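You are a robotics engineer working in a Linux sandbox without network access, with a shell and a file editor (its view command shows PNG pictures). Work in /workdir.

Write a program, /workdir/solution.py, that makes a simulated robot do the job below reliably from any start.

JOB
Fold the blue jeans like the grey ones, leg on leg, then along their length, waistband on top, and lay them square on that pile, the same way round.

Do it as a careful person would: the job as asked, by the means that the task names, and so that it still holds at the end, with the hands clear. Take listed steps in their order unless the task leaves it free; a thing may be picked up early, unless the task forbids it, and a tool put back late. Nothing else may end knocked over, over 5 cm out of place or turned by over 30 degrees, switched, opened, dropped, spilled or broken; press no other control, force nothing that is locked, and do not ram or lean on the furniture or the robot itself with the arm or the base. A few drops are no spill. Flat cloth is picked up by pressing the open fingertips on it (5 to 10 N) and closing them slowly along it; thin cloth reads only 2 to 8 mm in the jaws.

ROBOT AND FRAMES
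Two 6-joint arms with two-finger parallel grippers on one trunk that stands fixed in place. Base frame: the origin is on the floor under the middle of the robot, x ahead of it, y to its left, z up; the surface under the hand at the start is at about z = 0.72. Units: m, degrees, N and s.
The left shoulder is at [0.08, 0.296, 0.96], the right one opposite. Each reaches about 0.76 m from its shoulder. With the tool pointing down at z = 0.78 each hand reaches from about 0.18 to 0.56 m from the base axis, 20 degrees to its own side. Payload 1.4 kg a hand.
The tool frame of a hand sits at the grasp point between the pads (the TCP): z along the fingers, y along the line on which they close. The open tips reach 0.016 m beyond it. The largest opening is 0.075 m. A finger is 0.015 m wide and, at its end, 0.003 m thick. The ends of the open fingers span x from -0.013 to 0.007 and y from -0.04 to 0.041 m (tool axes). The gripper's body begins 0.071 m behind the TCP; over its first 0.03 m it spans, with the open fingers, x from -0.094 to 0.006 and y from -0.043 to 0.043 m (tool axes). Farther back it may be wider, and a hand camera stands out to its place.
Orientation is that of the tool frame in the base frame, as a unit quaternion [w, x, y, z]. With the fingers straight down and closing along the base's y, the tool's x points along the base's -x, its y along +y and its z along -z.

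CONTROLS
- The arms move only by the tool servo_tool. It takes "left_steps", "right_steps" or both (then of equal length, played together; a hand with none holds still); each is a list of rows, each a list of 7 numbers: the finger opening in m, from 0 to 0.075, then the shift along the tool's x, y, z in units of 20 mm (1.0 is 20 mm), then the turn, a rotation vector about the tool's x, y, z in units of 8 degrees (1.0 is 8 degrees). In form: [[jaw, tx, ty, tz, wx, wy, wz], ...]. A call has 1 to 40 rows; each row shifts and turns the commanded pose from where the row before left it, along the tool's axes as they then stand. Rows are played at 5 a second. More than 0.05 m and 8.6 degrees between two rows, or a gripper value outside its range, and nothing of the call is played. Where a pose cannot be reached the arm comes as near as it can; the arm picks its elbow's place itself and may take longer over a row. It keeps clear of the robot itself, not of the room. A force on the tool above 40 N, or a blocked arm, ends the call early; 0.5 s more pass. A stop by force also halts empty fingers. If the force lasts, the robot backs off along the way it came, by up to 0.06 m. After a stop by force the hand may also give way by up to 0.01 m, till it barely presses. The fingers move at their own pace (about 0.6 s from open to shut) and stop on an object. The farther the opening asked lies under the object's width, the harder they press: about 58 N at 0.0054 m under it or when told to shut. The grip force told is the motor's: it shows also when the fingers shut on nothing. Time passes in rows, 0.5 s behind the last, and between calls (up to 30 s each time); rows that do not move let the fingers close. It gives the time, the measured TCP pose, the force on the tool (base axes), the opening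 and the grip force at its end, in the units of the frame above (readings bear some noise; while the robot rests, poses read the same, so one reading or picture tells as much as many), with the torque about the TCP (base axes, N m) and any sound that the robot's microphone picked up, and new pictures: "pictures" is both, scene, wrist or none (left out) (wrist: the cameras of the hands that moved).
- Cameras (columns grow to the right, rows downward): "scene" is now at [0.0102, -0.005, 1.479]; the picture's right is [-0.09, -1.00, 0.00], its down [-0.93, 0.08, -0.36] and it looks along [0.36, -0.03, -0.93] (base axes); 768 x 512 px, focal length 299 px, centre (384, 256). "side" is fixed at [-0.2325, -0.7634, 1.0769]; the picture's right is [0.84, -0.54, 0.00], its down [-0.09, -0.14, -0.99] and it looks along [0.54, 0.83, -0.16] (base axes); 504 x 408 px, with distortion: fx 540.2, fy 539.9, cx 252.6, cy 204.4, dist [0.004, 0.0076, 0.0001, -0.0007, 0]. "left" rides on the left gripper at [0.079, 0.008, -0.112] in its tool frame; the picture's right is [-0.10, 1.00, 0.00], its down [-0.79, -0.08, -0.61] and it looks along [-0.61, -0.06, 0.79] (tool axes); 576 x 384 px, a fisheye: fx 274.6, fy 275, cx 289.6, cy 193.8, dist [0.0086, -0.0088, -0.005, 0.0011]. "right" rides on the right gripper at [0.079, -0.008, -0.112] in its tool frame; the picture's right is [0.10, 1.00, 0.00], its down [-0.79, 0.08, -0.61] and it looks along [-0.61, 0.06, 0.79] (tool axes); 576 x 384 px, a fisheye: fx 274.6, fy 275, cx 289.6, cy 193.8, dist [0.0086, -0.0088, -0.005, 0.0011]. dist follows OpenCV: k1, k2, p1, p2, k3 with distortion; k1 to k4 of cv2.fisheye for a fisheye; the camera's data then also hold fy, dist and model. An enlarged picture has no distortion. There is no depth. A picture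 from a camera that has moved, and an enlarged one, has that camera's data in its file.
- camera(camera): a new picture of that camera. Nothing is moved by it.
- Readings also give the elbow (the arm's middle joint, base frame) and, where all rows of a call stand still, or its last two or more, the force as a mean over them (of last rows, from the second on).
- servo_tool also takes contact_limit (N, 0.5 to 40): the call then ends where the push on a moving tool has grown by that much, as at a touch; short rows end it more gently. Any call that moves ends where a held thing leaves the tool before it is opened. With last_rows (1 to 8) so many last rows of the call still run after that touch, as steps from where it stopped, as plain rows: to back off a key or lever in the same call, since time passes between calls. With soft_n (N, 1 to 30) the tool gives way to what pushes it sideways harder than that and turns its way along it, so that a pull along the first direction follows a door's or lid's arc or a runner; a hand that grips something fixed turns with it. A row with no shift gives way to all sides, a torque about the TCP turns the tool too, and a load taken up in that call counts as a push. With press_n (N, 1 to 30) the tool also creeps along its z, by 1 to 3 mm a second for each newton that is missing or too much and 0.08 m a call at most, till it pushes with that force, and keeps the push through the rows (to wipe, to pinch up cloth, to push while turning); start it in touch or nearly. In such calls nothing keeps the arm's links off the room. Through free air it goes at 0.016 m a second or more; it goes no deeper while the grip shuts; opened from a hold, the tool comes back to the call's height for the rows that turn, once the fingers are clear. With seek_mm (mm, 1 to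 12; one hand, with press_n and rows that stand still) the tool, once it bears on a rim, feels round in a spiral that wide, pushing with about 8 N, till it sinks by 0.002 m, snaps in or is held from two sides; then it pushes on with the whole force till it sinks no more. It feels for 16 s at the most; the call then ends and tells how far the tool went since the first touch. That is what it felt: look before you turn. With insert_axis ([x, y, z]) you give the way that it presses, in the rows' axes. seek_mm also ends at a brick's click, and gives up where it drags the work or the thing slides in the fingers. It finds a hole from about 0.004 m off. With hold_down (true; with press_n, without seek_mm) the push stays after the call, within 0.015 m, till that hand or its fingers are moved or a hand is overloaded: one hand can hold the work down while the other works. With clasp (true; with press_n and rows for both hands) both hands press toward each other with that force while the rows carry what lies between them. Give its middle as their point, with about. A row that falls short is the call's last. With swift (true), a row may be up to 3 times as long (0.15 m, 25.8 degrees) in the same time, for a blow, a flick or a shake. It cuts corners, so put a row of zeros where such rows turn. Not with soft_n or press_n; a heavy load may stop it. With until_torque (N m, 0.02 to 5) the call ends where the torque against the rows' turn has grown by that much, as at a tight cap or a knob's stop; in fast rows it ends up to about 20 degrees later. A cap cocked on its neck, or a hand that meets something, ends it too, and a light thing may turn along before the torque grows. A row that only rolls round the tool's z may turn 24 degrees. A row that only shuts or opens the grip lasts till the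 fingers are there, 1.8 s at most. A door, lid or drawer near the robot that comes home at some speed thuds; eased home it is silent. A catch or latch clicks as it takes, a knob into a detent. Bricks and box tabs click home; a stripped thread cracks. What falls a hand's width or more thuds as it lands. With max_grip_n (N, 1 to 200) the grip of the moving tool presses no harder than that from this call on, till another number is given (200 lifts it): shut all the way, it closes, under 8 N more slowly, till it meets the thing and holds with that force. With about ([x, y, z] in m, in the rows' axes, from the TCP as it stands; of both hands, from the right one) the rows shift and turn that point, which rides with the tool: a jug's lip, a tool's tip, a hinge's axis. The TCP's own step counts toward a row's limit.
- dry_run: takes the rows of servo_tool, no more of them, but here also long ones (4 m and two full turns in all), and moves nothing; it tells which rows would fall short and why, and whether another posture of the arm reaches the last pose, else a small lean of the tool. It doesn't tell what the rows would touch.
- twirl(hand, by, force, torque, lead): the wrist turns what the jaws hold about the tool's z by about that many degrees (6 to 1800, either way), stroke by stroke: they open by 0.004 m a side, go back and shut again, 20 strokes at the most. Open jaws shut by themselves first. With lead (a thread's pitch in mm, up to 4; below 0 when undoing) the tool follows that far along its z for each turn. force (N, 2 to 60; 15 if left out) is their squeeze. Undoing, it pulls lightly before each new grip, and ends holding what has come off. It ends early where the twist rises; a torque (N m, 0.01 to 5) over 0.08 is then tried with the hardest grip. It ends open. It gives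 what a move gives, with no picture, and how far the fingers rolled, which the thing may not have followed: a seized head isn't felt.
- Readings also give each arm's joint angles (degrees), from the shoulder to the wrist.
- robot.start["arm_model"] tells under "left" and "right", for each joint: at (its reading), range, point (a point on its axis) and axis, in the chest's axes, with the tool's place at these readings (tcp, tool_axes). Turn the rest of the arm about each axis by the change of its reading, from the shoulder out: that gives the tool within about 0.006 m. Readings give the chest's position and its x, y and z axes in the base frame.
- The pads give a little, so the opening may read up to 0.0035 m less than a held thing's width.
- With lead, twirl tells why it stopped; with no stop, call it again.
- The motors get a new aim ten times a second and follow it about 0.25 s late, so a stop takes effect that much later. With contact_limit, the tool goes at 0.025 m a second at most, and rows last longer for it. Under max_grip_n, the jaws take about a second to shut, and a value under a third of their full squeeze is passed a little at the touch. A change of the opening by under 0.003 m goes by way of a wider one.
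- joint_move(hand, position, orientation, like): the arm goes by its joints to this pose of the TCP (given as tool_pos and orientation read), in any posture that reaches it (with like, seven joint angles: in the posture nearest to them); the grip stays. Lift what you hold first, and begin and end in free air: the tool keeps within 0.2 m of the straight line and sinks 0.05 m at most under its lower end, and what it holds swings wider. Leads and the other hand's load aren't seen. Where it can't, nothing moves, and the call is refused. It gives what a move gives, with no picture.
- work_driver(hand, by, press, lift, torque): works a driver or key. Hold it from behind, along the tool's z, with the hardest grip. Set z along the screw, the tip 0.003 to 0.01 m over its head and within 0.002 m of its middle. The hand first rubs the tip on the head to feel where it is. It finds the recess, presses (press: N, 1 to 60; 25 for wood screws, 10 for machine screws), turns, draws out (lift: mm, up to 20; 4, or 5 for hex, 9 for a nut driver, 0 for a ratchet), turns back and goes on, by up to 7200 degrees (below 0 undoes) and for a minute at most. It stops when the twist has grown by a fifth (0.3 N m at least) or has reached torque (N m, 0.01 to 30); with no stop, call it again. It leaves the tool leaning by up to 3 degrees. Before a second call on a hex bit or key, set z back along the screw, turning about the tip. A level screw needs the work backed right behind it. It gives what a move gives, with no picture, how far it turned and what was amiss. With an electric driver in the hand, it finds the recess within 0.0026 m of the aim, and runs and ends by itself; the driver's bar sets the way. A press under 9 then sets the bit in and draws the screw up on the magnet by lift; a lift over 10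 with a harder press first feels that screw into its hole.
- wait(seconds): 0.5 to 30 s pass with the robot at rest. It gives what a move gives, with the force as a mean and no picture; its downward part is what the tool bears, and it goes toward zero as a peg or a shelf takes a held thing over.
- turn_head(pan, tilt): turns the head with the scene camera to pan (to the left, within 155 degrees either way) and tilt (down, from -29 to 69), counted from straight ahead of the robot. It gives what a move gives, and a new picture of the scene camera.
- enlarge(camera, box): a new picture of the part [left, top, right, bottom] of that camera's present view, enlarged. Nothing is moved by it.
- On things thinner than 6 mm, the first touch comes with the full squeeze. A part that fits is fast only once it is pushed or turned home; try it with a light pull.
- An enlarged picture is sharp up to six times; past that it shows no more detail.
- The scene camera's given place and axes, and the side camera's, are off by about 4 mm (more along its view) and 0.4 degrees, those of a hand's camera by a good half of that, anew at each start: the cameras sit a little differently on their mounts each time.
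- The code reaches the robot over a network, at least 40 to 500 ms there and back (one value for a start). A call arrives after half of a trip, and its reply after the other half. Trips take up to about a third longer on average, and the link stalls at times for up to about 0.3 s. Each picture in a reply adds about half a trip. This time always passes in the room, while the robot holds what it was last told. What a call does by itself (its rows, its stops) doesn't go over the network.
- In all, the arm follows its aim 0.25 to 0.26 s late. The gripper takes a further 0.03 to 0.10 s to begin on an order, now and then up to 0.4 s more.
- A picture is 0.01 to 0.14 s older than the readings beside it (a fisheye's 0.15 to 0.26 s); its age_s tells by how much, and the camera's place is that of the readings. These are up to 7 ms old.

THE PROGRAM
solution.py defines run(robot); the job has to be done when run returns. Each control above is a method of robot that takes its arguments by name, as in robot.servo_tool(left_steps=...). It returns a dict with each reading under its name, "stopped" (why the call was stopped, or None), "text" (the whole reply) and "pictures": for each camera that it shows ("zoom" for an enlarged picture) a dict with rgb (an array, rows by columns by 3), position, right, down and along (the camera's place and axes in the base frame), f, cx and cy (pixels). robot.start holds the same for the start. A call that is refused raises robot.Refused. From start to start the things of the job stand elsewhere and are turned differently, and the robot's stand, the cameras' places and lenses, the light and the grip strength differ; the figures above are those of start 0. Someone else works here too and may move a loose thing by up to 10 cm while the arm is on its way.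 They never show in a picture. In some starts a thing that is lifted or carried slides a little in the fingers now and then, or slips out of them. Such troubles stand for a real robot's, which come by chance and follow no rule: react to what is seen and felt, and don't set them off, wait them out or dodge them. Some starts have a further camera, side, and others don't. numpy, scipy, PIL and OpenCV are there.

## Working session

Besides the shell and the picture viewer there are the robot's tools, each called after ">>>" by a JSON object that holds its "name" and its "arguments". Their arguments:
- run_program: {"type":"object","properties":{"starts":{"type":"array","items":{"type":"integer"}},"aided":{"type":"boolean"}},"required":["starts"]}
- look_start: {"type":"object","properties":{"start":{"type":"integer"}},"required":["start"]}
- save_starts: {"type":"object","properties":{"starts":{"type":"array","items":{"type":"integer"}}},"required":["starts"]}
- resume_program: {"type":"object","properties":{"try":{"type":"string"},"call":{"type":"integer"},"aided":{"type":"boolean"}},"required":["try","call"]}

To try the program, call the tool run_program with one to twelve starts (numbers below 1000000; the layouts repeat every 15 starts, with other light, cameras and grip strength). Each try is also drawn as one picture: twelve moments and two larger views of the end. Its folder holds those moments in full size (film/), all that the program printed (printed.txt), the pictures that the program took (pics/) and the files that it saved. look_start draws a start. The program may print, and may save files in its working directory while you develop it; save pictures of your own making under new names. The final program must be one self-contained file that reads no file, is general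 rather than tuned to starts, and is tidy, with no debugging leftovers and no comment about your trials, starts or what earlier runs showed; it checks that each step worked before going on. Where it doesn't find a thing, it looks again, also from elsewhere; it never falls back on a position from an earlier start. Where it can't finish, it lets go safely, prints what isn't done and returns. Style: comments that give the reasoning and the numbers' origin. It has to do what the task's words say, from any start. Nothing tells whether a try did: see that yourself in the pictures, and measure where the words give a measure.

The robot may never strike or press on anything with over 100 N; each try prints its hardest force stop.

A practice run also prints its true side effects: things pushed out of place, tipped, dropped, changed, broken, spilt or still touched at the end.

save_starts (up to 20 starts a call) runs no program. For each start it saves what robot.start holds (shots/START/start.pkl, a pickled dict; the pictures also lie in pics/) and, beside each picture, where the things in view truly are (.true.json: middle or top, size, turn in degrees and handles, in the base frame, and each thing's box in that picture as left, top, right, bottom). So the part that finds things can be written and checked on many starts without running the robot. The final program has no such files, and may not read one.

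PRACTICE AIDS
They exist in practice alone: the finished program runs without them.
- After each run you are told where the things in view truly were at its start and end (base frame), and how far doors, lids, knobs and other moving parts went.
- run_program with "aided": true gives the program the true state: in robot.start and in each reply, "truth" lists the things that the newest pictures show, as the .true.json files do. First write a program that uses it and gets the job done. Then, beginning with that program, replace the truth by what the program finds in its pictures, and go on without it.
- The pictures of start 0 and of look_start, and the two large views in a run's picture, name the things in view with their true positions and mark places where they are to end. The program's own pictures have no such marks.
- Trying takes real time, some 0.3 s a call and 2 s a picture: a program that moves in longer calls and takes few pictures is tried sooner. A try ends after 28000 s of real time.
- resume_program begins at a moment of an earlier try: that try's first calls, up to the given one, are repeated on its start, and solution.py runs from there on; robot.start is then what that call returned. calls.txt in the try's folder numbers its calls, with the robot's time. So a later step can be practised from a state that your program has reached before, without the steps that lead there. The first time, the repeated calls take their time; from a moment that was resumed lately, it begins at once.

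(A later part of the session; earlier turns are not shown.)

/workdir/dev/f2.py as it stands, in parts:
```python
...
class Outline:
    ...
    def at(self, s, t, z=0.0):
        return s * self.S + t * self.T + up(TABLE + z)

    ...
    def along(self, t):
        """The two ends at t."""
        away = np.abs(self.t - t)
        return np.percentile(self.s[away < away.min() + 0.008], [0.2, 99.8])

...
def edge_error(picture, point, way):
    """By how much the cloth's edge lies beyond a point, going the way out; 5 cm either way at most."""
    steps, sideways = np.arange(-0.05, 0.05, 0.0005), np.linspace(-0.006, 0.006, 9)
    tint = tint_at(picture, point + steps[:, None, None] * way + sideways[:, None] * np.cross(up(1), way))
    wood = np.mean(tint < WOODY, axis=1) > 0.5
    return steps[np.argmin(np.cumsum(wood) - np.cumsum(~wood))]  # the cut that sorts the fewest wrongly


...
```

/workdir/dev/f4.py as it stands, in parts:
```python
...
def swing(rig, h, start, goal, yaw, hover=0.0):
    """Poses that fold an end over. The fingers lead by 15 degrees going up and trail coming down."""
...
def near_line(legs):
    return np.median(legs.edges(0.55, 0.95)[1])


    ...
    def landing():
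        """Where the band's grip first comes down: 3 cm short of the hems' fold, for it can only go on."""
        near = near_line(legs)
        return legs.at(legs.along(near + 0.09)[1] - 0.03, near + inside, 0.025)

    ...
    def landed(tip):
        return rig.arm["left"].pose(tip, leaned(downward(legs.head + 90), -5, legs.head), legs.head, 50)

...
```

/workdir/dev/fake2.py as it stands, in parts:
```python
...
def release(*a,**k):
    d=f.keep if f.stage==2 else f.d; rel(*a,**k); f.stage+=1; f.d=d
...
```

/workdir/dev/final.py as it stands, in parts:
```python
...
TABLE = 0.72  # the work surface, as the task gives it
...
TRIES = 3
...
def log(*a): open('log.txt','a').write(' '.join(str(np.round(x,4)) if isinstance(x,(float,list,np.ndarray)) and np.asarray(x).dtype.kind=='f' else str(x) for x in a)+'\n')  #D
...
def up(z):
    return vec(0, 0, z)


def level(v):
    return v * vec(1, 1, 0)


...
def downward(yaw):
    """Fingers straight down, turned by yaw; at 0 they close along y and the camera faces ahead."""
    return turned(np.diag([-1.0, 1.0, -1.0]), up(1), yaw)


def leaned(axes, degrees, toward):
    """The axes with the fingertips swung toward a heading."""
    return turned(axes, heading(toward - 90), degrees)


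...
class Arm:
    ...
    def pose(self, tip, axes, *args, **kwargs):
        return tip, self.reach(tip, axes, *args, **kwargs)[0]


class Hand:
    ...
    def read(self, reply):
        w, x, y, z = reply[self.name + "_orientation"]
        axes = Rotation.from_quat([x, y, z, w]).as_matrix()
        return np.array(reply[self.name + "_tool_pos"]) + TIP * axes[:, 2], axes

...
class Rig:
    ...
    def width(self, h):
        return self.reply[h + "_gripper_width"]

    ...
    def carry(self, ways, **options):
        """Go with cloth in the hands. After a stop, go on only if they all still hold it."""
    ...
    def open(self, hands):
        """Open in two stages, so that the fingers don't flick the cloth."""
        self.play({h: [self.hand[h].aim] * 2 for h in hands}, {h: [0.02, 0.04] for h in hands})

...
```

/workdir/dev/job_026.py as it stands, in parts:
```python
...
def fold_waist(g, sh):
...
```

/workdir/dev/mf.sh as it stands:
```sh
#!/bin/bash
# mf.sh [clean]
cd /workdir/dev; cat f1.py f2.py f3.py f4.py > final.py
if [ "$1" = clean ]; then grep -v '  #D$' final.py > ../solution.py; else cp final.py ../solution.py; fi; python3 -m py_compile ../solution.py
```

```bash
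cd /workdir/dev; cat f4.py
```

```text
# ------------------------------------------------------------------------ step 2: along their length

# Shares of the radius along and up: a half circle, 12 % low, so that the cloth stays slack.
ARCH = ((0.1, 0.3), (0.4, 0.65), (0.8, 0.88), (1.2, 0.85), (1.55, 0.62), (1.8, 0.35), (2.0, 0.0))


def swing(rig, h, start, goal, yaw, hover=0.0):
    """Poses that fold an end over. The fingers lead by 15 degrees going up and trail coming down."""
    radius, ahead = np.linalg.norm(level(goal - start)) / 2, bearing(goal - start)
    way = []
    for along, height in ARCH:
        tip = start + (goal - start) * along / 2 + up(max(height * radius, hover * (along > 1)))
        toward = ahead if h == "left" and along > 1 else None  # stretching across, it leans square to the fold
        way.append(rig.arm[h].pose(tip, leaned(downward(yaw), 15 * (1 - along), ahead), toward, 50))
    return way


def fold_hems(rig, legs, shorten):
    """Scoop up both hems, four layers and over 3 mm, and fold them in to shorten the jeans so much.

    The top hem may lie 2 cm short, and the pleat has creased its near half: grip deep, past the middle.
    """
    depth = 0.045
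    grip = end_scoop(rig, "right", legs, legs.across(legs.end - 0.03).mean() + 0.015, 1, depth, 0.065,
                     ((0, 0.012), (0, -0.03), (0.005, 0.015), (0, -0.025)), least=0.003, roll=12, squeeze=2.5)
    pick_up(rig, {"right": grip})
    # The grip travels twice its distance from the fold, whose bend takes up 18 mm more.
    goal = grip.held - legs.S * 2 * (shorten - depth + 0.018) + up(0.012)
    way = swing(rig, "right", grip.held, goal, legs.head + 90)
    rig.carry({"right": way}, step=0.025, rest=1)
    release(rig, {"right": way[-1]}, -legs.S, 0.03, 0.03)


def wrist_plan(rig, end, head, pile):
    """For a bundle with this end and heading: (degrees missing, half turn or none) for the right wrist.

    The wrist has to take the bundle's end and to turn it to the pile's heading within its range.
    """
    arm, plans = rig.arm["right"], []
    for flip in (0, 180):
        scoop = turned(downward(head + 90 + flip), heading(head + 90), 20)
        taking = arm.reach(end - heading(head) * 0.04 + up(0.01), scoop, most=24)[1]
        hanging = pile.centre - heading(pile.head) * pile.length / 2 + up(TABLE + pile.length)
        laying = arm.reach(hanging, downward(pile.head + 90 + flip), pile.head, elbow=Arm.ELBOW)[1]
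        plans.append((max(taking, laying), flip))
    return min(plans)


def near_line(legs):
    return np.median(legs.edges(0.55, 0.95)[1])


def fold_length(rig, jeans, pile):
    """Fold the hems in till the jeans are twice as long as the pile, then the waist over them.

    The left hand holds the waistband throughout, so it can draw the jeans along the table: away
    from the pile, and to where both hands reach what they have to.
    """
    # Rolled steeply and pressing lightly, the outer finger gets under the stiff band. Its four layers
    # are 4 to 8.5 mm; more means that it has buckled in the jaws, and another place may do better.
    grip = end_scoop(rig, "left", jeans, jeans.across(jeans.start + 0.025).mean() + 0.005, -1, 0.05, 0.07,
                     ((0, 0.025), (0, -0.05), (0, 0.037), (0, -0.025)), least=0.004, most=0.0085, roll=22, squeeze=2)
    pick_up(rig, {"left": grip})
    t = grip.hold @ jeans.T
    inside = t - near_line(jeans) - 0.005  # the band is to land as far from the near edge as it lies now
    legs, pulled = jeans, 0.035  # the hand goes that far before the hems follow: slack, and soft joints

    def pull(distance):
        """Draw the jeans waist first. Long pulls veer out, along the arm's reach."""
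        nonlocal legs, pulled
        pulled += distance
        tip = grip.held - jeans.S * pulled + jeans.T * 0.14 * distance * (distance > 0.1) + up(0.02)
        rig.carry({"left": [rig.arm["left"].pose(tip, grip.set, jeans.head + 180, 50)]}, step=0.02, rest=1)
        legs = legs_outline(look(rig, ["right"]).blue, legs.head)

    def landing():
        """Where the band's grip first comes down: 3 cm short of the hems' fold, for it can only go on."""
        near = near_line(legs)
        return legs.at(legs.along(near + 0.09)[1] - 0.03, near + inside, 0.025)

    # The rolled right hand needs 8 cm between the hems and the pile, over the depth of its body.
    for _ in range(TRIES):
        hem = legs.at(legs.end, legs.across(legs.end - 0.03).mean())
        beside, beyond = (pile.points - hem) @ legs.T, (pile.points - hem) @ legs.S
        room = beyond[(beside > -0.03) & (beside < 0.11)].min(initial=1)
        log('  room %.3f' % room)  #D
        if room > 0.08:
            break
        pull(0.1 - room)
    wanted = legs.end - jeans.length + 2 * pile.length + 0.005  # where the hems' fold is to lie
    for tries in range(TRIES + 1):
        log('  extra %.3f head %.1f' % (legs.end - wanted, legs.head))  #D
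        if legs.end - wanted < 0.09:  # under twice the grip's depth there is nothing to fold
            break
        if tries == TRIES:
            raise Stuck("the hems can't be folded in")
        attempt(fold_hems, rig, legs, legs.end - wanted, hands=["right"])
        legs = legs_outline(look(rig, ["right"]).blue, legs.head)

    # The shortest pull after which the left hand reaches the fold and the right wrist lacks 15
    # degrees at most, which the soft bundle forgives. Past 0.37 m the waist would leave its reach.
    plans = []
    for distance in np.arange(0, 0.37 - pulled, 0.025):
        fold = landing() + legs.S * (0.03 - distance)
        if not rig.arm["left"].reach(fold, downward(legs.head + 90), legs.head, 28, 50)[1]:
            plans.append((max(wrist_plan(rig, fold - legs.T * 0.025 - up(0.025), legs.head, pile)[0], 15), distance))
            if plans[-1][0] == 15:
                break
    distance = min(plans, default=(0, 0.37 - pulled))[1]
    log('  pull %.3f' % distance, str(np.round(plans, 2).tolist()))  #D
    if distance > 0:
        pull(distance)

    def landed(tip):
        return rig.arm["left"].pose(tip, leaned(downward(legs.head + 90), -5, legs.head), legs.head, 50)

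    way = swing(rig, "left", rig.hand["left"].aim[0] - up(0.02), landing(), legs.head + 90, 0.02)
    rig.carry({"left": way + [landed(landing())]}, step=0.025, rest=2, pictures="wrist")
    # Arm and scene camera may differ by 2 cm, so the hand's camera tells how far the fold still is.
    # Let go 15 mm short of it, the band rolls out just to it.
    fold = level(rig.tip("left") + legs.S * 0.015 - legs.T * (inside - 0.05)) + up(TABLE + 0.006)
    short = edge_error(rig.reply["pictures"]["left"], fold, legs.S)
    log('  short %.4f' % short, 'inside %.3f' % inside, fold)  #D
    goal = landed(landing() + legs.S * np.clip(short, 0.001, 0.035))
    rig.carry({"left": [goal]}, step=0.01, rest=1)
    release(rig, {"left": goal}, legs.S, 0.04, 0.02)


def checked_bundle(rig, view, head, pile):
    """The outline of the folded jeans, if they are of the pile's size."""
    bundle = Outline(view.blue, head).aligned(0.15, 0.85)
    width = np.ptp(bundle.t)
    log('bundle', bundle.length, bundle.area, width, bundle.head)  #D
    if abs(bundle.length - pile.length) > pile.length / 3 or width > pile.length:
        raise Stuck("the folded jeans are not of the pile's size")
    waistband_seen(rig.enlarge(view), bundle.at(bundle.end, bundle.across(bundle.end - 0.05).mean(), 0.025), bundle.head)  #D
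    return bundle


def in_thirds(rig, jeans, pile):
    """Returns the outline of the bundle; s runs toward its waistband."""
    for _ in range(TRIES):
        attempt(fold_length, rig, jeans, pile)
        view = look(rig)
        if Outline(view.blue, jeans.head).length < 1.5 * pile.length:
            break
        jeans = legs_outline(view.blue, jeans.head)
    return checked_bundle(rig, view, jeans.head, pile)


# ----------------------------------------------------------------------------- step 3: onto the pile

def lay_on_pile(rig, bundle, pile):
    """Scoop the bundle at its waistband, let it hang, swing it over the pile and drape it there."""
    arm = rig.arm["right"]
    near, far = np.median(bundle.edges(0.15, 0.6)[1:], axis=1)
    t = (near + far) / 2 - 0.008  # under its weight's middle: the outer seams are the thicker side
    length = bundle.along(t)[1] - bundle.start
    flip = wrist_plan(rig, bundle.at(bundle.start + length, t), bundle.head, pile)[1]
    # Twelve layers read over 10.5 mm; less has left out the waistband, so go deeper.
    grip = end_scoop(rig, "right", bundle, t, 1, 0.06, JAW, ((0.005, 0), (0, 0.012), (0, -0.024), (0, 0.012)), flip,
                     least=0.0105, roll=20, squeeze=2.5)
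    pick_up(rig, {"right": grip})
    hang = grip.hold @ bundle.S - bundle.start
    aside = grip.hold @ bundle.T - (near + far) / 2
    log('  near far', near, far, 'flip', flip, 'hang', hang, 'aside', aside)  #D

    def holding(tip, yaw, lean, toward=None):
        return arm.pose(tip, leaned(downward(yaw + flip), lean, yaw + 90), toward, elbow=Arm.ELBOW + 1)

    def draping(centre, head):
        """From hanging over the pile's near end, up to its far end, as the cloth lays itself down.

        The bundle's foot is combed 2 cm along the pile first, so that it can't tuck under, and the
        grip ends 2 cm past its place, for the bend that stays between it and the pile.
        """
        last = centre + heading(head) * (hang - length / 2 + 0.02) + heading(head + 90) * aside
        steps = ((1.0, 1.15), (0.98, 0.93), (0.7, 0.85), (0.42, 0.62), (0.18, 0.33), (0, 0))
        return [holding(last - heading(head) * back * (hang + 0.02) + up(TABLE + Pile.HEIGHT + 0.012 + high * hang),
                        head + 90, 0, pile.head) for back, high in steps]

    def target():
        """The hanging hips pull the cloth 5 mm to the right, and a flipped hand twists it 4 degrees left."""
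        return pile.centre + heading(pile.head + 90) * 0.005, pile.head - 4 * flip / 180

    def polar(tip, axes):
        return vec(np.linalg.norm(level(tip) - arm.foot), arm.azimuth(tip), tip[2], yaw_and_lean(axes, arm.azimuth(tip))[0])

    # Rise over the bundle, so that it peels off the table instead of being dragged.
    way = [holding(grip.held - bundle.S * back * hang + up(z), bundle.head + 90, 15, bundle.head + 180 if flip else None)
           for back, z in ((0.05, 0.04), (0.2, 0.55 * hang), (0.25, hang), (0.1, hang + 0.05))]
    rig.carry({"right": way}, step=0.022)
    # Swing about the arm's foot, drawn in to 0.36 m, where the hand can stand upright at this height.
    centre, head = target()
    down = draping(centre, head)
    first, last = polar(*way[-1]), polar(*down[0])
    way = []
    for share in np.arange(1, 6) / 6:
        radius, azimuth, z, yaw = first + (last - first) * share
        radius = min(radius, 0.36 + (first[0] - 0.36) * (1 - share) ** 3)
        way.append(holding(arm.foot + heading(azimuth) * radius + up(z + (last[2] - z) * share), yaw - flip, 15 * (1 - share)))
    rig.carry({"right": way + down[:1]}, step=0.022, rest=5, pictures="scene")  # a second for the swaying
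    if pile.follow(rig.reply["pictures"]["scene"]):
        centre, head = target()
        down = draping(centre, head)
        rig.carry({"right": down[:1]}, step=0.015, rest=4)

    # Measure while still holding on. If it lies over 2 cm or 8 degrees off, lift it and lay it again,
    # making up for most of the error; far larger figures come from a hidden edge, not from the cloth.
    for tries_left in reversed(range(TRIES)):
        rig.carry({"right": down[1:]}, step=0.02, rest=2, pictures="scene")
        off, skew = pile.misfit(rig.reply["pictures"]["scene"], length, far - near)
        log('  misfit', off, skew, 't', rig.reply['time'])  #D
        distance = np.linalg.norm(off)
        if not tries_left or (distance < 0.02 and abs(skew) < 8) or distance > 0.07 or abs(skew) > 25:
            break
        centre, head = centre - 0.8 * off, head - 0.7 * skew
        rig.carry({"right": down[-2::-1]}, step=0.022)
        down = draping(centre, head)
        rig.carry({"right": down[:1]}, step=0.015, rest=4)

    # Open while going on: the outer finger slides out from under the band, the inner one smooths it.
    tip, axes = down[-1]
    steps = ((0.005, 0), (0.012, 0), (0.02, 0), (0.028, 0.002), (0.032, 0.01), (0.034, 0.035), (0.034, 0.07), (0.034, 0.1))
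    rig.play({"right": [(tip + heading(head) * on + up(z), axes) for on, z in steps]},
             {"right": [min(JAW, 0.015 * (k + 1)) for k in range(len(steps))]})


def onto_pile(rig, bundle):
    """Lay the bundle on the pile as it stands now, and measure the result with the hands clear."""
    width = np.median(np.ptp(bundle.edges(0.15, 0.6)[1:], axis=0))
    for _ in range(TRIES):
        pile = search(rig, Pile.find, "the grey pile")
        attempt(lay_on_pile, rig, bundle, pile)
        view = look(rig)
        if view.blue[pile.mask].mean() > 0.3:
            break
        bundle = checked_bundle(rig, view, bundle.head, pile)
    else:
        raise Stuck("the folded jeans can't be carried")
    off, skew = pile.misfit(view.picture, bundle.length, width)
    log('final', off, skew)  #D
    if np.linalg.norm(off) > 0.04 or abs(skew) > 15:
        raise Stuck("they lie %.0f mm and %.0f degrees off the pile" % (1000 * np.linalg.norm(off), abs(skew)))
    end = pile.centre + off + heading(pile.head + skew) * bundle.length / 2 + up(TABLE + Pile.HEIGHT + 0.025)
    if not waistband_seen(rig.enlarge(view), end, pile.head + skew):
        raise Stuck("their waistband is not to be seen on top, over the grey one")
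    print("Done: the jeans lie on the pile, %.0f mm and %.0f degrees off it." % (1000 * np.linalg.norm(off), abs(skew)))


def run(robot):
    rig = Rig(robot)
    left_to_do = ["folding leg on leg", "folding along their length", "laying them square on the pile"]
    try:
        rig.park()
        search(rig, Pile.find, "the grey pile")  # no use folding without the pattern to fold to
        jeans = leg_on_leg(rig)
        left_to_do.pop(0)
        bundle = in_thirds(rig, jeans, search(rig, Pile.find, "the grey pile"))
        left_to_do.pop(0)
        onto_pile(rig, bundle)
    except (Again, Stuck, robot.Refused) as reason:
        print("Not done: %s. Reason: %s." % (", ".join(left_to_do), reason))
        log('GAVE UP', reason)  #D
        for hand in rig.hand.values():
            hand.restart(rig.reply)
        rig.let_go()
```

```bash
cd /workdir/dev; cp f?.py bak/; cat land.py; echo ------; cat land2.py; echo -----; cat fin.py; echo ----; cat bun.py; echo ---; cat lg.sh; cat util.py; ls ../runs | tail -20
```

```text
import re,glob,sys,json,numpy as np,cv2
from util import load,Image
import final as F
from scipy.spatial.transform import Rotation
C=np.array([[-0.10,1,0],[-0.79,-0.08,-0.61],[-0.61,-0.06,0.79]]); C=Rotation.from_matrix(C.T).as_matrix(); P=np.array([0.079,0.008,-0.112])
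ims=[]
for d in sorted(glob.glob(f'../runs/{sys.argv[1]}_*')):
    l=[l for l in open(d+'/log.txt') if 'short ' in l and 'inside' in l][-1]; v=[float(x) for x in re.findall(r'-?\d+\.\d*',l)]
    f=sorted(glob.glob(d+'/pics/*_left.png'))[-1]; p=load(f); n=int(f.split('/')[-1][:3])
    R=np.array([p['right'],p['down'],p['along']]).T@C.T; tip=p['position']-R@P+0.016*R[:,2]
    S=sorted(glob.glob(d+'/pics/*_scene.png')); b=[s for s in S if int(s.split('/')[-1][:3])<n][-1]; a=[s for s in S if int(s.split('/')[-1][:3])>n][0]
    o=[F.Outline(F.View(load(s)).blue,-95) for s in (b,a)]
    e=[x.along(np.percentile(x.across(x.end-0.04),0)+0.045)[1] for x in o]
    print(d[-3:],'short',v[0],'tip',np.round(tip,3),'lean %.0f'%np.degrees(np.arccos(-R[2,2])),'tip s %.3f'%(tip@o[0].S),'fold before %.3f after %.3f'%tuple(e),'start %.3f'%o[1].start)
    im=p['rgb'].copy(); fold=np.array(v[2:5])
    for k in np.arange(-0.05,0.051,0.01):
        u=F.project(p,fold+o[0].S*k); cv2.circle(im,(int(u[0]),int(u[1])),2 if abs(k)>1e-6 else 4,(255,255,0),-1)
    cv2.putText(im,'%s %.3f'%(d[-3:],v[0]),(4,22),0,0.7,(255,255,255),2); ims.append(cv2.resize(im,None,fx=0.75,fy=0.75))
while len(ims)%4: ims.append(ims[0]*0)
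Image.fromarray(np.vstack([np.hstack(ims[i:i+4]) for i in range(0,len(ims),4)])).save('/workdir/pics/m.png')
------
import re,glob,sys,json,numpy as np,cv2
from util import load,Image
import final as F
from scipy.spatial.transform import Rotation
C=np.array([[-0.10,1,0],[-0.79,-0.08,-0.61],[-0.61,-0.06,0.79]]); C=Rotation.from_matrix(C.T).as_matrix(); P=np.array([0.079,0.008,-0.112])
top={255:-15,256:-12,257:-25,258:-42,259:-20,260:-48,261:-33,262:15,263:-33,264:-22,265:-40,266:-18}
for d in sorted(glob.glob(f'../runs/{sys.argv[1]}_*'),key=lambda d:top[int(d[-3:])]):
    f=sorted(glob.glob(d+'/pics/*_left.png'))[-1]; p=load(f)
    R=np.array([p['right'],p['down'],p['along']]).T@C.T; tip=p['position']-R@P+0.016*R[:,2]
    S,T=F.heading(-94),F.heading(-4)
    print(d[-3:],top[int(d[-3:])],[round(1000*(0.035+F.edge_error(p,F.level(tip+S*0.035-T*t)+F.up(0.73),S))) for t in (-0.01,0,0.01,0.02,0.03,0.045)])
-----
# fin.py run : the last zoom of each start at pile height, with the true pile outline
from util import *
import sys,re
T={0:(.358,-.507,-88),1:(.349,-.503,-76),2:(.398,-.686,-96),3:(.408,-.523,-92),4:(.423,-.393,-100),5:(.375,-.574,-112),6:(.413,-.549,-87),7:(.364,-.58,-100),8:(.506,-.446,-105),9:(.381,-.554,-91),10:(.405,-.505,-108),11:(.466,-.465,-111),12:(.393,-.493,-94),13:(.382,-.49,-81),14:(.394,-.619,-93)}
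ims=[]; res=0.0011
for d in sorted(glob.glob(f'/workdir/runs/{sys.argv[1]}_*'),key=lambda d:int(re.findall(r'start(\d+)',d)[0])):
    k=int(re.findall(r'start(\d+)',d)[0]); p=load(sorted(glob.glob(d+'/pics/*zoom.png'))[-1])
    l=[l for l in open(d+'/log.txt') if l.startswith('pile')][-1]; v=[float(x) for x in re.findall(r'-?\d+\.\d*',l)]; c=v[:2]; h=np.radians(v[3])
    a=topdown(p,c[0]-0.2,c[0]+0.2,c[1]-0.19,c[1]+0.19,0.795,res,grid=0)[:362,:344]
    a=np.clip(a*(115/np.median(a[a>0])),0,255).astype(np.uint8)
    D=np.array([np.cos(h),np.sin(h)]); N=np.array([-D[1],D[0]])
    for u,w in ((1,1),(1,-1),(-1,-1),(-1,1)):
        q=u*0.132*D+w*0.1*N; cv2.circle(a,(int((0.19-q[1])/res),int((0.2-q[0])/res)),3,(255,255,0),-1)
    cv2.putText(a,str(k),(4,22),0,0.7,(255,255,255),2); ims.append(np.pad(a,((0,2),(0,2),(0,0))))
while len(ims)%4: ims.append(ims[0]*0)
Image.fromarray(np.vstack([np.hstack(ims[i:i+4]) for i in range(0,len(ims),4)])).save('/workdir/pics/m.png')
----
# bun.py run : the last-but-one zoom (bundle on the table) of each start
from util import *
import sys,re
ims=[]; res=0.0011
for d in sorted(glob.glob(f'/workdir/runs/{sys.argv[1]}_*'),key=lambda d:int(re.findall(r'start(\d+)',d)[0])):
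    k=int(re.findall(r'start(\d+)',d)[0]); p=load(sorted(glob.glob(d+'/pics/*zoom.png'))[int(sys.argv[2]) if len(sys.argv)>2 else -2]); z=0.745
    b=blueness(p['rgb']); w=np.median(b[b<-0.45]); v,u=np.nonzero(cv2.erode((b>w+0.87).astype(np.uint8),np.ones((7,7))))
    r=p['along']+np.outer((u-p['cx'])/p['f'],p['right'])+np.outer((v-p['cy'])/p['f'],p['down'])
    q=p['position']+r*((z-p['position'][2])/r[:,2:]); c=np.percentile(q,[0.5,99.5],axis=0).mean(0)
    a=topdown(p,c[0]-0.15,c[0]+0.15,c[1]-0.19,c[1]+0.19,z,res,grid=0)[:270,:344]
    a=np.clip(a*(125/np.median(a[a>0])),0,255).astype(np.uint8)
    cv2.putText(a,str(k),(4,22),0,0.7,(255,255,255),2); ims.append(np.pad(a,((0,2),(0,2),(0,0))))
while len(ims)%4: ims.append(ims[0]*0)
Image.fromarray(np.vstack([np.hstack(ims[i:i+4]) for i in range(0,len(ims),4)])).save('/workdir/pics/m.png')
---
for d in ../runs/$1_*; do echo -n "== ${d##*start} "; grep -E "MISS|  w |strip|seam|bundle|band|misfit|final|GAVE|AGAIN|TEXT|MOVED|pull|flip|short|room|corner" $d/log.txt | sed -E "s/\[\[.*//; s/ t [0-9.]+$//; s/'//g; s/^strip ([0-9.]+ [0-9.]+).*/strip \1/; s/near far .* flip/flip/; s/ hang.*//; s/ +/ /g; s/ 0\. \]/]/; s/left/L/; s/right/R/; s/seam [0-9.]+: //; s/ mm, /:/" | tr '\n' ';'; echo; done
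from base import *
import json,glob
from PIL import Image
np.set_printoptions(precision=4,suppress=True,linewidth=200)
def load(f):
    f=f.replace('.png','')
    d=json.load(open(f+'.json'))
    for k in ('position','right','down','along'): d[k]=np.array(d[k])
    d['rgb']=np.array(Image.open(f+'.png').convert('RGB'))
    return d
def topdown(pic,x0,x1,y0,y1,z,res=0.001,grid=0.05):
    X,Y=np.meshgrid(np.arange(x1,x0,-res),np.arange(y1,y0,-res),indexing='ij')
    uv=project(pic,np.stack([X,Y,np.full_like(X,z)],-1)).astype(np.float32)-0.5
    im=cv2.remap(pic['rgb'],uv[...,0],uv[...,1],cv2.INTER_CUBIC)
    if grid:
        for x in np.arange(np.ceil(x0/grid)*grid,x1,grid):
            for y in np.arange(np.ceil(y0/grid)*grid,y1,grid):
                cv2.circle(im,(int(round((y1-y)/res)),int(round((x1-x)/res))),1,(255,255,0),-1)
        for x in np.arange(np.ceil(x0/0.1)*0.1,x1,0.1): cv2.putText(im,'%.1f'%x,(0,int((x1-x)/res)+4),0,0.4,(255,255,0))
        for y in np.arange(np.ceil(y0/0.1)*0.1,y1,0.1): cv2.putText(im,'%.1f'%y,(int((y1-y)/res)-12,12),0,0.4,(255,255,0))
    return im
037_start248
037_start251
037_start253
037_start254
038_start242
039_start244
040_start242
041_start244
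042_start255
042_start256
042_start257
042_start258
042_start259
042_start260
042_start261
042_start262
042_start263
042_start264
042_start265
042_start266
```

```bash
cd /workdir/dev; bash lg.sh 042 | cut -c1-900 | head -80; cat fake2.py
```

```text
== 255  w [L, R] [0.006 0.0046];strip 0.7242 0.1137; 20:2; 64:0; 6:15; corner 0.060: 70:0; corner 0.045: 82:1; w [L] [0.0051]; room 0.082; w [R] [0.0055]; pull 0.050 ; short 0.0305 inside 0.124 [ 0.2609 -0.0695 0.726 ];bundle 0.2705 0.0517 0.2026 -97.2659; band [0.013 0.1078 0.0643]; w [R] [0.0128]; flip 180; misfit [ 0.0074 -0.0017] 6.9303;final [0.0068 0.] 8.0325; band [0.1266 0.102 0.096 ];
== 256  w [L, R] [0.0001 0.0056]; MISS [L]; w [L] [0.0043];strip 0.7116 0.1105; 2:2; 31:0; 11:127; corner 0.060: 141:0; corner 0.045: 128:3; w [L] [0.0062]; room 0.078; room 0.097; w [R] [0.0039]; pull 0.100 ; short 0.0150 inside 0.117 [ 0.285 -0.0222 0.726 ];bundle 0.2791 0.0496 0.1885 -91.1183; band [0.0272 0.0882 0.11 ]; w [R] [0.014]; flip 180; misfit [0.0212 0.0143] 5.4965; misfit [0.0087 0.0043] 1.4094;final [-0.0148 -0.0016] 2.5147; band [0.1066 0.0857 0.1007];
== 257  w [L, R] [0.0034 0.0032];strip 0.717 0.1088; 6:27; 7:42; 16:139; corner 0.060: 73:2; corner 0.045: 105:2; w [L] [0.0057]; room 0.079; room 0.097; w [R] [0.0055]; pull 0.300 ; short 0.0370 inside 0.118 [0.3735 0.0098 0.726 ];bundle 0.2844 0.0495 0.1876 -98.5672; band [0.0705 0.0678 0.063 ]; w [R] [0.0127]; flip 180; misfit [0.0055 0.0064] -10.0388; misfit [0.003 0.0068] 0.7562;final [0.0106 0.0049] -1.5337; band [0.1098 0.0907 0.1104];
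== 258  w [L, R] [0.0059 0.0032];strip 0.7209 0.1121; 19:57; 19:88; 19:134; corner 0.060: 70:0; corner 0.045: 89:0; w [L] [0.0057]; room 0.096; w [R] [0.0062]; pull 0.000 ; short 0.0495 inside 0.122 [ 0.3332 -0.1062 0.726 ];bundle 0.2783 0.0513 0.1973 -101.2797; band [0.0246 0.0526 0.0572]; w [R] [0.0136]; flip 0; misfit [-0.0171 0.0124] -8.6835; misfit [-0.0012 0.0019] -5.685;final [0.001 0.0015] -7.0481; band [0.0216 0.0825 0.1026];
== 259  w [L, R] [0.0048 0.0044];strip 0.7183 0.1051; 90:81; 113:97; 66:99; corner 0.060: 102:3; corner 0.045: 84:2;strip 0.7155 0.1105; 42:1; 117:1; 2:8; corner 0.060: 115:1; corner 0.045: 87:4; w [L] [0.0048]; room 0.067; room 0.101; w [R] [0.0052]; pull 0.000 ; short 0.0275 inside 0.110 [0.3089 0.0348 0.726 ];bundle 0.2661 0.0473 0.1855 -95.7132; band [0.0688 0.0279 0.0813]; w [R] [0.0125]; flip 0; misfit [-0.005 0.0139] 4.5801;final [-0.0046 0.0148] 2.5346; band [0.1266 0.105 0.0721];
== 260  w [L, R] [0.0065 0.0019]; MISS [R]; w [R] [0.0038];strip 0.7208 0.1104; 102:53; 120:48; 66:17; corner 0.060: 70:0; corner 0.045: 104:0;strip 0.7206 0.1095; 26:49; 21:46; 7:56; corner 0.060: 123:0; corner 0.045: 119:0; w [L] [0.004]; room 0.057; room 0.099; w [R] [0.0041]; pull 0.000 ; short 0.0495 inside 0.113 [ 0.2616 -0.1112 0.726 ];bundle 0.2754 0.0503 0.1979 -102.1301; band [0.0551 0.088 0.1035]; w [R] [0.011]; flip 0; misfit [-0.0398 0.0348] -12.7634; misfit [-0.022 0.0043] -11.0278; misfit [-0.0095 -0.0061] -11.2226;final [ 0.0007 -0.0045] -5.4984; band [0. 0.0048 0.0035];GAVE UP their waistband is not to be seen on top, over the grey one;
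== 261  w [L, R] [0.0056 0.0052];strip 0.7199 0.1122; 28:50; 27:79; 28:125; corner 0.060: 115:0; corner 0.045: 97:1; w [L] [0.0047]; room 0.088; w [R] [0.0039]; pull 0.150 ; short 0.0375 inside 0.121 [0.3452 0.003 0.726 ];bundle 0.276 0.0501 0.1959 -95.0235; band [0.0287 0.0194 0.0703]; w [R] [0.0169]; flip 180; misfit [-0.0067 -0.0131] -8.6612; misfit [0.0001 0.0005] -4.4053;final [-0.0016 -0.0005] -4.4749; band [0.0028 0.078 0.0938];
== 262  w [L, R] [0. 0.005]; MISS [L]; w [L] [0.0042];strip 0.7211 0.1144; 2:6; 22:1; 7:70; corner 0.060: 134:1; corner 0.045: 141:1; w [L] [0.0044]; room 0.080; w [R] [0.0043]; pull 0.000 ; short 0.0150 inside 0.119 [ 0.2529 -0.175 0.726 ];bundle 0.2719 0.0485 0.1919 -91.7781; band [0.0813 0.0753 0.0225]; w [R] [0.0137]; flip 0; misfit [-0.0024 0.0041] 0.5814;final [-0.002 0.0036] -0.3211; band [0.0955 0.0745 0.0992];
== 263  w [L, R] [0.0043 0.002 ]; MISS [R]; w [R] [0.002]; MISS [R]; w [R] [0.0045];strip 0.7154 0.105; 98:64; 122:68; 72:24; corner 0.060: 70:0; corner 0.045: 87:0;strip 0.7168 0.1055; 63:64; 88:66; 65:67; corner 0.060: 92:0; corner 0.045: 73:1;strip 0.7117 0.108; 3:0; 5:14; 5:39; corner 0.060: 70:0; corner 0.045: 103:0; w [L] [0.0061]; room 0.054; room 0.093; w [R] [0.0056]; pull 0.000 ; short 0.0415 inside 0.121 [ 0.3722 -0.009 0.726 ];bundle 0.2692 0.0501 0.198 -94.2155; band [0.045 0.038 0.0886]; w [R] [0.0168]; flip 0; misfit [-0.0097 0.0106] 4.0391;final [-0.0031 0.0083] 3.3666; band [0.0946 0.0792 0.1016];
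== 264  w [L, R] [0.0002 0.0033]; MISS [L]; w [L] [0.0055];strip 0.7108 0.1017; 79:83; 85:92; 9:71; corner 0.060: 111:3; corner 0.045: 86:3;strip 0.7064 0.1128; 2:2; 120:2; 3:25; corner 0.060: 149:6; corner 0.045: 140:1; w [L] [0.0067]; room 0.095; w [R] [0.0054]; pull 0.150 ; short 0.0110 inside 0.116 [ 0.3042 -0.0027 0.726 ];bundle 0.2763 0.0494 0.1975 -91.379; band [0.1103 0.0513 0.0985]; w [R] [0.0159]; flip 180; misfit [-0.0016 0.0151] 0.449;final [-0.0043 0.0156] -0.5382; band [0.155 0.0826 0.11 ];
== 265  w [L, R] [0.0039 0.0055];strip 0.7185 0.1156; 42:69; 32:83; 19:129; corner 0.060: 128:0; corner 0.045: 116:1; w [L] [0.006]; room 0.064; room 0.101; w [R] [0.0062]; pull 0.000 ; short 0.0460 inside 0.120 [ 0.2645 -0.0721 0.726 ];bundle 0.2819 0.0519 0.2019 -94.8279; band [0.0546 0.0794 0.0856]; w [R] [0.0132]; flip 0; misfit [-0.0266 0.0171] -1.5061; misfit [0.0026 0.0023] -1.9414;final [0.0055 0.0009] -2.6802; band [0.0729 0.0835 0.0764];
== 266  w [L, R] [0.0022 0.0051]; MISS [L]; w [L] [0.0035];strip 0.7135 0.1073; 17:61; 10:60; 7:78; corner 0.060: 95:0; corner 0.045: 78:1; w [L] [0.0062]; room 0.022; room 0.093; w [R] [0.0042]; pull 0.000 ; short 0.0355 inside 0.128 [ 0.3493 -0.042 0.726 ];bundle 0.2703 0.0504 0.2037 -97.2403; band [0.0401 0.0683 0.0509]; w [R] [0.017]; flip 0; misfit [0.0022 0.0032] 7.4346;final [0.004 0.0042] 5.51; band [0.092 0.0937 0.0721];
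"""Kinematic stand-in for the final program; pictures come from a recorded run."""
import sys,pickle,glob,importlib.util,os
from util import *
from fake import Fake
sp=importlib.util.spec_from_file_location('sol','/workdir/solution.py'); M=importlib.util.module_from_spec(sp); sp.loader.exec_module(M)
real=M.edge_error; M.edge_error=lambda *a,**k: real(*a,**k)*0+0.001
rel=M.release
def release(*a,**k):
    d=f.keep if f.stage==2 else f.d; rel(*a,**k); f.stage+=1; f.d=d
sw=M.swing
def swing(*a,**k): f.keep=f.d; return sw(*a,**k)
M.swing=swing; M.release=release
pu=M.pick_up
def pick_up(rig,grips):
    for g in grips.values(): g.most=1
    pu(rig,grips)
M.pick_up=pick_up
fo=M.Pile.follow
def follow(s,p): r=fo(s,p); f.stage+=1; f.d=np.zeros(3); return r
M.Pile.follow=follow
if 'flap' in sys.argv:
    sys.argv.remove('flap'); os_=M.outer_seam; M.outer_seam=lambda *a:(os_(*a)[0],0.1)
if os.path.exists('log.txt'): os.remove('log.txt')
for k in sys.argv[1:]:
    f=Fake(int(k),M); M.run(f); print('start',k,'time',round(f.t),'calls',f.n)
```

```bash
cd /workdir/dev; python3 - <<'E'
s=open('f4.py').read()
def rep(a,b):
    global s
    assert s.count(a)==1,(a,s.count(a))
    s=s.replace(a,b)
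rep('''# Shares of the radius along and up: a half circle, 12 % low, so that the cloth stays slack.
ARCH = ((0.1, 0.3), (0.4, 0.65), (0.8, 0.88), (1.2, 0.85), (1.55, 0.62), (1.8, 0.35), (2.0, 0.0))
''','''# Shares of the radius along and up: a half circle, 12 % low, so that the cloth stays slack. The
# heavy waist comes down taut instead: its fold rolls on only while the cloth is in the air.
RISE = ((0.1, 0.3), (0.4, 0.65), (0.8, 0.88))
ARCH = {"right": RISE + ((1.2, 0.85), (1.55, 0.62), (1.8, 0.35), (2.0, 0.0)),
        "left": RISE + ((1.2, 0.9), (1.55, 0.78), (1.8, 0.55), (1.95, 0.27), (2.0, 0.0))}
''')
rep('''def swing(rig, h, start, goal, yaw, hover=0.0):''','''def swing(rig, h, start, goal, yaw):''')
rep('''    for along, height in ARCH:
        tip = start + (goal - start) * along / 2 + up(max(height * radius, hover * (along > 1)))
''','''    for along, height in ARCH[h]:
        tip = start + (goal - start) * along / 2 + up(height * radius)
''')
rep('''    # Rolled steeply and pressing lightly, the outer finger gets under the stiff band. Its four layers
    # are 4 to 8.5 mm; more means that it has buckled in the jaws, and another place may do better.
''','''    # Rolled steeply and pressing lightly, the outer finger gets under the stiff band. Its four layers
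    # are 4.3 to 8.5 mm; more means that it has buckled in the jaws, and another place may do better.
''')
rep("least=0.004, most=0.0085","least=0.0043, most=0.0085")
rep('''        """Where the band's grip first comes down: 3 cm short of the hems' fold, for it can only go on."""
        near = near_line(legs)
        return legs.at(legs.along(near + 0.09)[1] - 0.03, near + inside, 0.025)
''','''        """Where the band's grip comes down: the band rolls out by 25 mm from there, to the hems' fold."""
        near = near_line(legs)
        return legs.at(legs.along(near + 0.09)[1] - 0.025, near + inside, 0.025)
''')
rep("fold = landing() + legs.S * (0.03 - distance)","fold = landing() + legs.S * (0.025 - distance)")
a=s.index("    def landed(tip):"); b=s.index("def checked_bundle")
s=s[:a]+'''    fold_waist(rig, legs, landing())


'''+s[b:]
rep('''def wrist_plan(''','''def fold_waist(rig, legs, goal):
    """Carry the waistband, which the left hand holds, over to the goal, just short of the hems' fold.

    The next grip needs the band at the bundle's very end. Arm and scene camera may differ by 2 cm and
    the jeans may slide, so the hand's camera measures the gap that is left. Pushing on would only
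    drag the whole bundle: if the gap is over 45 mm, lift the waist and bring it down further on.
    """
    start = rig.hand["left"].aim[0] - up(0.02)
    way = swing(rig, "left", start, goal, legs.head + 90)
    for tries_left in reversed(range(TRIES)):
        way[-1] = rig.arm["left"].pose(goal, leaned(downward(legs.head + 90), -5, legs.head), legs.head, 50)
        rig.carry({"left": way}, step=0.025, rest=2, pictures="wrist")
        probe = level(rig.tip("left") + legs.S * 0.04) + up(TABLE + 0.01)
        gap = 0.04 + edge_error(rig.reply["pictures"]["left"], probe, legs.S)
        log('  gap %.4f' % gap, 'w', rig.width('left'), 'short of goal %.3f' % ((goal - rig.tip('left')) @ legs.S), goal, rig.tip('left'))  #D
        if gap < 0.045 or not tries_left:
            break
        rig.carry({"left": way[-2:-6:-1]}, step=0.025)
        goal = goal + legs.S * (gap - 0.025)
        way = swing(rig, "left", start, goal, legs.head + 90)[len(RISE) + 1:]
    release(rig, {"left": way[-1]}, legs.S, 0.04, 0.02)


def wrist_plan(''')
rep("    # Twelve layers read over 10.5 mm; less has left out the waistband, so go deeper.","    # Twelve layers read over 12 mm; less has left out the waistband, so go deeper.")
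rep("least=0.0105, roll=20","least=0.012, roll=20")
open('f4.py','w').write(s)
E
sed -i 's/|short|/|gap|/' lg.sh; sed -i 's/s\/ mm, \/:\//s\/ mm, \/:\/; s\/ short of goal ([-0-9.]+).*\/ sg \\1\//' lg.sh; cat lg.sh
./mf.sh; python3 fake2.py 0 4 8 5; grep -n "gap" log.txt
```

```text
for d in ../runs/$1_*; do echo -n "== ${d##*start} "; grep -E "MISS|  w |strip|seam|bundle|band|misfit|final|GAVE|AGAIN|TEXT|MOVED|pull|flip|gap|room|corner" $d/log.txt | sed -E "s/\[\[.*//; s/ t [0-9.]+$//; s/'//g; s/^strip ([0-9.]+ [0-9.]+).*/strip \1/; s/near far .* flip/flip/; s/ hang.*//; s/ +/ /g; s/ 0\. \]/]/; s/left/L/; s/right/R/; s/seam [0-9.]+: //; s/ mm, /:/; s/ short of goal ([-0-9.]+).*/ sg \1/" | tr '\n' ';'; echo; done
Not done: laying them square on the pile. Reason: the folded jeans are not of the pile's size.
start 0 time 154 calls 68
Not done: laying them square on the pile. Reason: they lie 68 mm and 12 degrees off the pile.
start 4 time 180 calls 74
Not done: laying them square on the pile. Reason: they lie 81 mm and 18 degrees off the pile.
start 8 time 172 calls 78
Not done: laying them square on the pile. Reason: they lie 74 mm and 15 degrees off the pile.
start 5 time 152 calls 68
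25:  gap 0.0410 w 0.011 short of goal 0.005 [0.3682 0.0512 0.745 ] [0.3633 0.0562 0.7325]
74:  gap 0.0410 w 0.011 short of goal 0.005 [0.3796 0.0708 0.745 ] [0.3744 0.0756 0.7325]
127:  gap 0.0410 w 0.011 short of goal -0.002 [0.4292 0.0159 0.745 ] [0.4288 0.0143 0.7335]
184:  gap 0.0410 w 0.011 short of goal -0.006 [ 0.3556 -0.097   0.745 ] [ 0.3584 -0.1027  0.7372]
```

```bash
cd /workdir/dev; python3 - <<'E'
s=open('fake2.py').read()
s=s.replace("if os.path.exists('log.txt')","""if 'gap' in sys.argv:
    sys.argv.remove('gap'); fw=M.fold_waist
    def fold_waist(*a):
        e=M.edge_error; M.edge_error=lambda *a:0.02; fw(*a); M.edge_error=e
    M.fold_waist=fold_waist
if os.path.exists('log.txt')""")
open('fake2.py','w').write(s)
E
python3 fake2.py gap 0 4 8 5; grep -nE "gap|TEXT" log.txt
```

```text
Not done: laying them square on the pile. Reason: the folded jeans are not of the pile's size.
start 0 time 180 calls 74
Not done: laying them square on the pile. Reason: the folded jeans are not of the pile's size.
start 4 time 170 calls 72
Not done: laying them square on the pile. Reason: the folded jeans are not of the pile's size.
start 8 time 186 calls 82
Not done: laying them square on the pile. Reason: the grey pile can't be found.
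start 5 time 181 calls 84
25:  gap 0.0600 w 0.011 short of goal 0.005 [0.3682 0.0512 0.745 ] [0.3633 0.0562 0.7325]
26:  gap 0.0600 w 0.011 short of goal 0.005 [0.3685 0.0162 0.745 ] [0.3641 0.0214 0.7318]
27:  gap 0.0600 w 0.011 short of goal 0.000 [ 0.3688 -0.0188  0.745 ] [ 0.3612 -0.0187  0.7309]
76:  gap 0.0600 w 0.011 short of goal 0.005 [0.3796 0.0708 0.745 ] [0.3744 0.0756 0.7325]
77:  gap 0.0600 w 0.011 short of goal 0.005 [0.3791 0.0358 0.745 ] [0.3745 0.0408 0.7319]
78:  gap 0.0600 w 0.011 short of goal 0.005 [0.3787 0.0008 0.745 ] [0.3747 0.0059 0.7312]
129:  gap 0.0600 w 0.011 short of goal -0.002 [0.4292 0.0159 0.745 ] [0.4288 0.0143 0.7335]
130:  gap 0.0600 w 0.011 short of goal -0.005 [ 0.4305 -0.019   0.745 ] [ 0.4345 -0.024   0.7373]
131:  gap 0.0600 w 0.011 short of goal -0.002 [ 0.4319 -0.054   0.745 ] [ 0.4319 -0.0564  0.7341]
188:  gap 0.0600 w 0.011 short of goal -0.006 [ 0.3556 -0.097   0.745 ] [ 0.3584 -0.1027  0.7372]
189:  gap 0.0600 w 0.011 short of goal -0.006 [ 0.3555 -0.132   0.745 ] [ 0.3581 -0.1378  0.7376]
190:  gap 0.0600 w 0.011 short of goal -0.006 [ 0.3555 -0.167   0.745 ] [ 0.3576 -0.1727  0.7379]
```

>>> {"name": "run_program", "arguments": {"starts": [267,268,269,270,271,272,273,274,275,276,277,278], "aided": true}}

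```text
start 267: the program ran to its end; ended at 173 s after 65 calls; force stops 0; side effects: none; picture: runs/043_start267/film.png
truly, at the start (base frame, m): blue jeans middle [0.417, 0.023, 0.724]
truly, at the end (base frame, m): blue jeans middle [0.406, -0.503, 0.789]; folded grey jeans middle [0.394, -0.494, 0.76], turned -94.0 degrees; folded grey jeans middle [0.402, -0.493, 0.733], turned -97.0 degrees; gold baseball topper middle [0.191, -0.952, 0.763], turned 45.0 degrees
Done: the jeans lie on the pile, 13 mm and 2 degrees off it.

start 268: the program ran to its end; ended at 199 s after 84 calls; force stops 0; side effects: none; picture: runs/043_start268/film.png
truly, at the start (base frame, m): blue jeans middle [0.417, 0.023, 0.724]
truly, at the end (base frame, m): blue jeans middle [0.384, -0.491, 0.788]; folded grey jeans middle [0.382, -0.49, 0.76], turned -81.0 degrees; folded grey jeans middle [0.39, -0.488, 0.733], turned -83.0 degrees
Done: the jeans lie on the pile, 13 mm and 1 degrees off it.

start 269: the program ran to its end; ended at 184 s after 67 calls; force stops 0; side effects: none; picture: runs/043_start269/film.png
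truly, at the start (base frame, m): blue jeans middle [0.452, -0.083, 0.724]
truly, at the end (base frame, m): blue jeans middle [0.383, -0.623, 0.788]; folded grey jeans middle [0.394, -0.619, 0.76], turned -93.0 degrees; folded grey jeans middle [0.402, -0.618, 0.733], turned -95.0 degrees
Done: the jeans lie on the pile, 8 mm and 2 degrees off it.

start 270: the program ran to its end; ended at 149 s after 61 calls; force stops 0; side effects: none; picture: runs/043_start270/film.png
truly, at the start (base frame, m): blue jeans middle [0.417, 0.023, 0.724]; folded grey jeans middle [0.358, -0.507, 0.76], turned -88.0 degrees
truly, at the end (base frame, m): blue jeans middle [0.359, -0.509, 0.792]; folded grey jeans middle [0.358, -0.507, 0.76], turned -88.0 degrees; folded grey jeans middle [0.366, -0.505, 0.733], turned -91.0 degrees; gold baseball topper middle [0.191, -0.952, 0.763], turned 45.0 degrees
Done: the jeans lie on the pile, 8 mm and 6 degrees off it.

start 271: the program ran to its end; ended at 187 s after 73 calls; force stops 0; side effects: none; picture: runs/043_start271/film.png
truly, at the start (base frame, m): blue jeans middle [0.417, 0.023, 0.724]
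truly, at the end (base frame, m): blue jeans middle [0.324, -0.514, 0.786]; folded grey jeans middle [0.35, -0.503, 0.76], turned -76.0 degrees; folded grey jeans middle [0.357, -0.5, 0.733], turned -79.0 degrees; gold baseball topper middle [0.191, -0.952, 0.763], turned 45.0 degrees
Done: the jeans lie on the pile, 7 mm and 1 degrees off it.

start 272: the program ran to its end; ended at 198 s after 77 calls; force stops 0; side effects: none; picture: runs/043_start272/film.png
truly, at the start (base frame, m): blue jeans middle [0.452, -0.154, 0.724]; folded grey jeans middle [0.398, -0.686, 0.76], turned -96.0 degrees; folded grey jeans middle [0.406, -0.686, 0.733], turned -98.0 degrees
truly, at the end (base frame, m): blue jeans middle [0.389, -0.672, 0.79]; folded grey jeans middle [0.399, -0.687, 0.76], turned -96.0 degrees; folded grey jeans middle [0.406, -0.686, 0.733], turned -98.0 degrees
Done: the jeans lie on the pile, 9 mm and 1 degrees off it.

start 273: the program ran to its end; ended at 238 s after 98 calls; force stops 0; side effects: none; picture: runs/043_start273/film.png
truly, at the start (base frame, m): blue jeans middle [0.487, 0.023, 0.724]
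truly, at the end (base frame, m): blue jeans middle [0.391, -0.538, 0.791]; folded grey jeans middle [0.409, -0.523, 0.76], turned -92.0 degrees; folded grey jeans middle [0.416, -0.522, 0.733], turned -95.0 degrees
Not done: laying them square on the pile. Reason: they lie 12 mm and 25 degrees off the pile.

start 274: the program ran to its end; ended at 147 s after 60 calls; force stops 0; side effects: none; picture: runs/043_start274/film.png
truly, at the start (base frame, m): blue jeans middle [0.452, 0.129, 0.724]
truly, at the end (base frame, m): blue jeans middle [0.423, -0.391, 0.788]; gold baseball topper middle [0.226, -0.846, 0.763], turned 45.0 degrees; gold acorn nut middle [0.322, -0.842, 0.74], turned 45.0 degrees; folded grey jeans middle [0.424, -0.394, 0.76], turned -100.0 degrees
Done: the jeans lie on the pile, 5 mm and 4 degrees off it.

start 275: the program ran to its end; ended at 333 s after 131 calls; force stops 0; side effects: none; picture: runs/043_start275/film.png
truly, at the start (base frame, m): blue jeans middle [0.417, -0.048, 0.724]
truly, at the end (base frame, m): blue jeans middle [0.374, -0.567, 0.788]; folded grey jeans middle [0.376, -0.574, 0.76], turned -112.0 degrees; folded grey jeans middle [0.383, -0.576, 0.733], turned -115.0 degrees
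Looking again: the cloth is not where it was seen
Not done: laying them square on the pile. Reason: their waistband is not to be seen on top, over the grey one.

start 276: the program ran to its end; ended at 206 s after 85 calls; force stops 0; side effects: none; picture: runs/043_start276/film.png
truly, at the start (base frame, m): blue jeans middle [0.452, -0.012, 0.724]
truly, at the end (base frame, m): blue jeans middle [0.402, -0.546, 0.792]; folded grey jeans middle [0.414, -0.549, 0.76], turned -87.0 degrees; folded grey jeans middle [0.422, -0.548, 0.733], turned -89.0 degrees
Done: the jeans lie on the pile, 8 mm and 2 degrees off it.

start 277: the program ran to its end; ended at 309 s after 125 calls; force stops 1, the hardest at 40 N; side effects: none; picture: runs/043_start277/film.png
truly, at the start (base frame, m): blue jeans middle [0.417, -0.048, 0.724]; folded grey jeans middle [0.364, -0.58, 0.76], turned -100.0 degrees; folded grey jeans middle [0.372, -0.581, 0.733], turned -103.0 degrees
truly, at the end (base frame, m): blue jeans middle [0.335, -0.411, 0.758]; folded grey jeans middle [0.364, -0.58, 0.76], turned -100.0 degrees; folded grey jeans middle [0.372, -0.581, 0.733], turned -103.0 degrees
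Looking again: the cloth is not where it was seen
Not done: laying them square on the pile. Reason: they lie 226 mm and 72 degrees off the pile.

start 278: the program ran to its end; ended at 169 s after 70 calls; force stops 0; side effects: none; picture: runs/043_start278/film.png
truly, at the start (base frame, m): blue jeans middle [0.523, 0.059, 0.724]
truly, at the end (base frame, m): blue jeans middle [0.516, -0.446, 0.79]; gold baseball topper middle [0.297, -0.917, 0.763], turned 45.0 degrees
Done: the jeans lie on the pile, 9 mm and 1 degrees off it.
```

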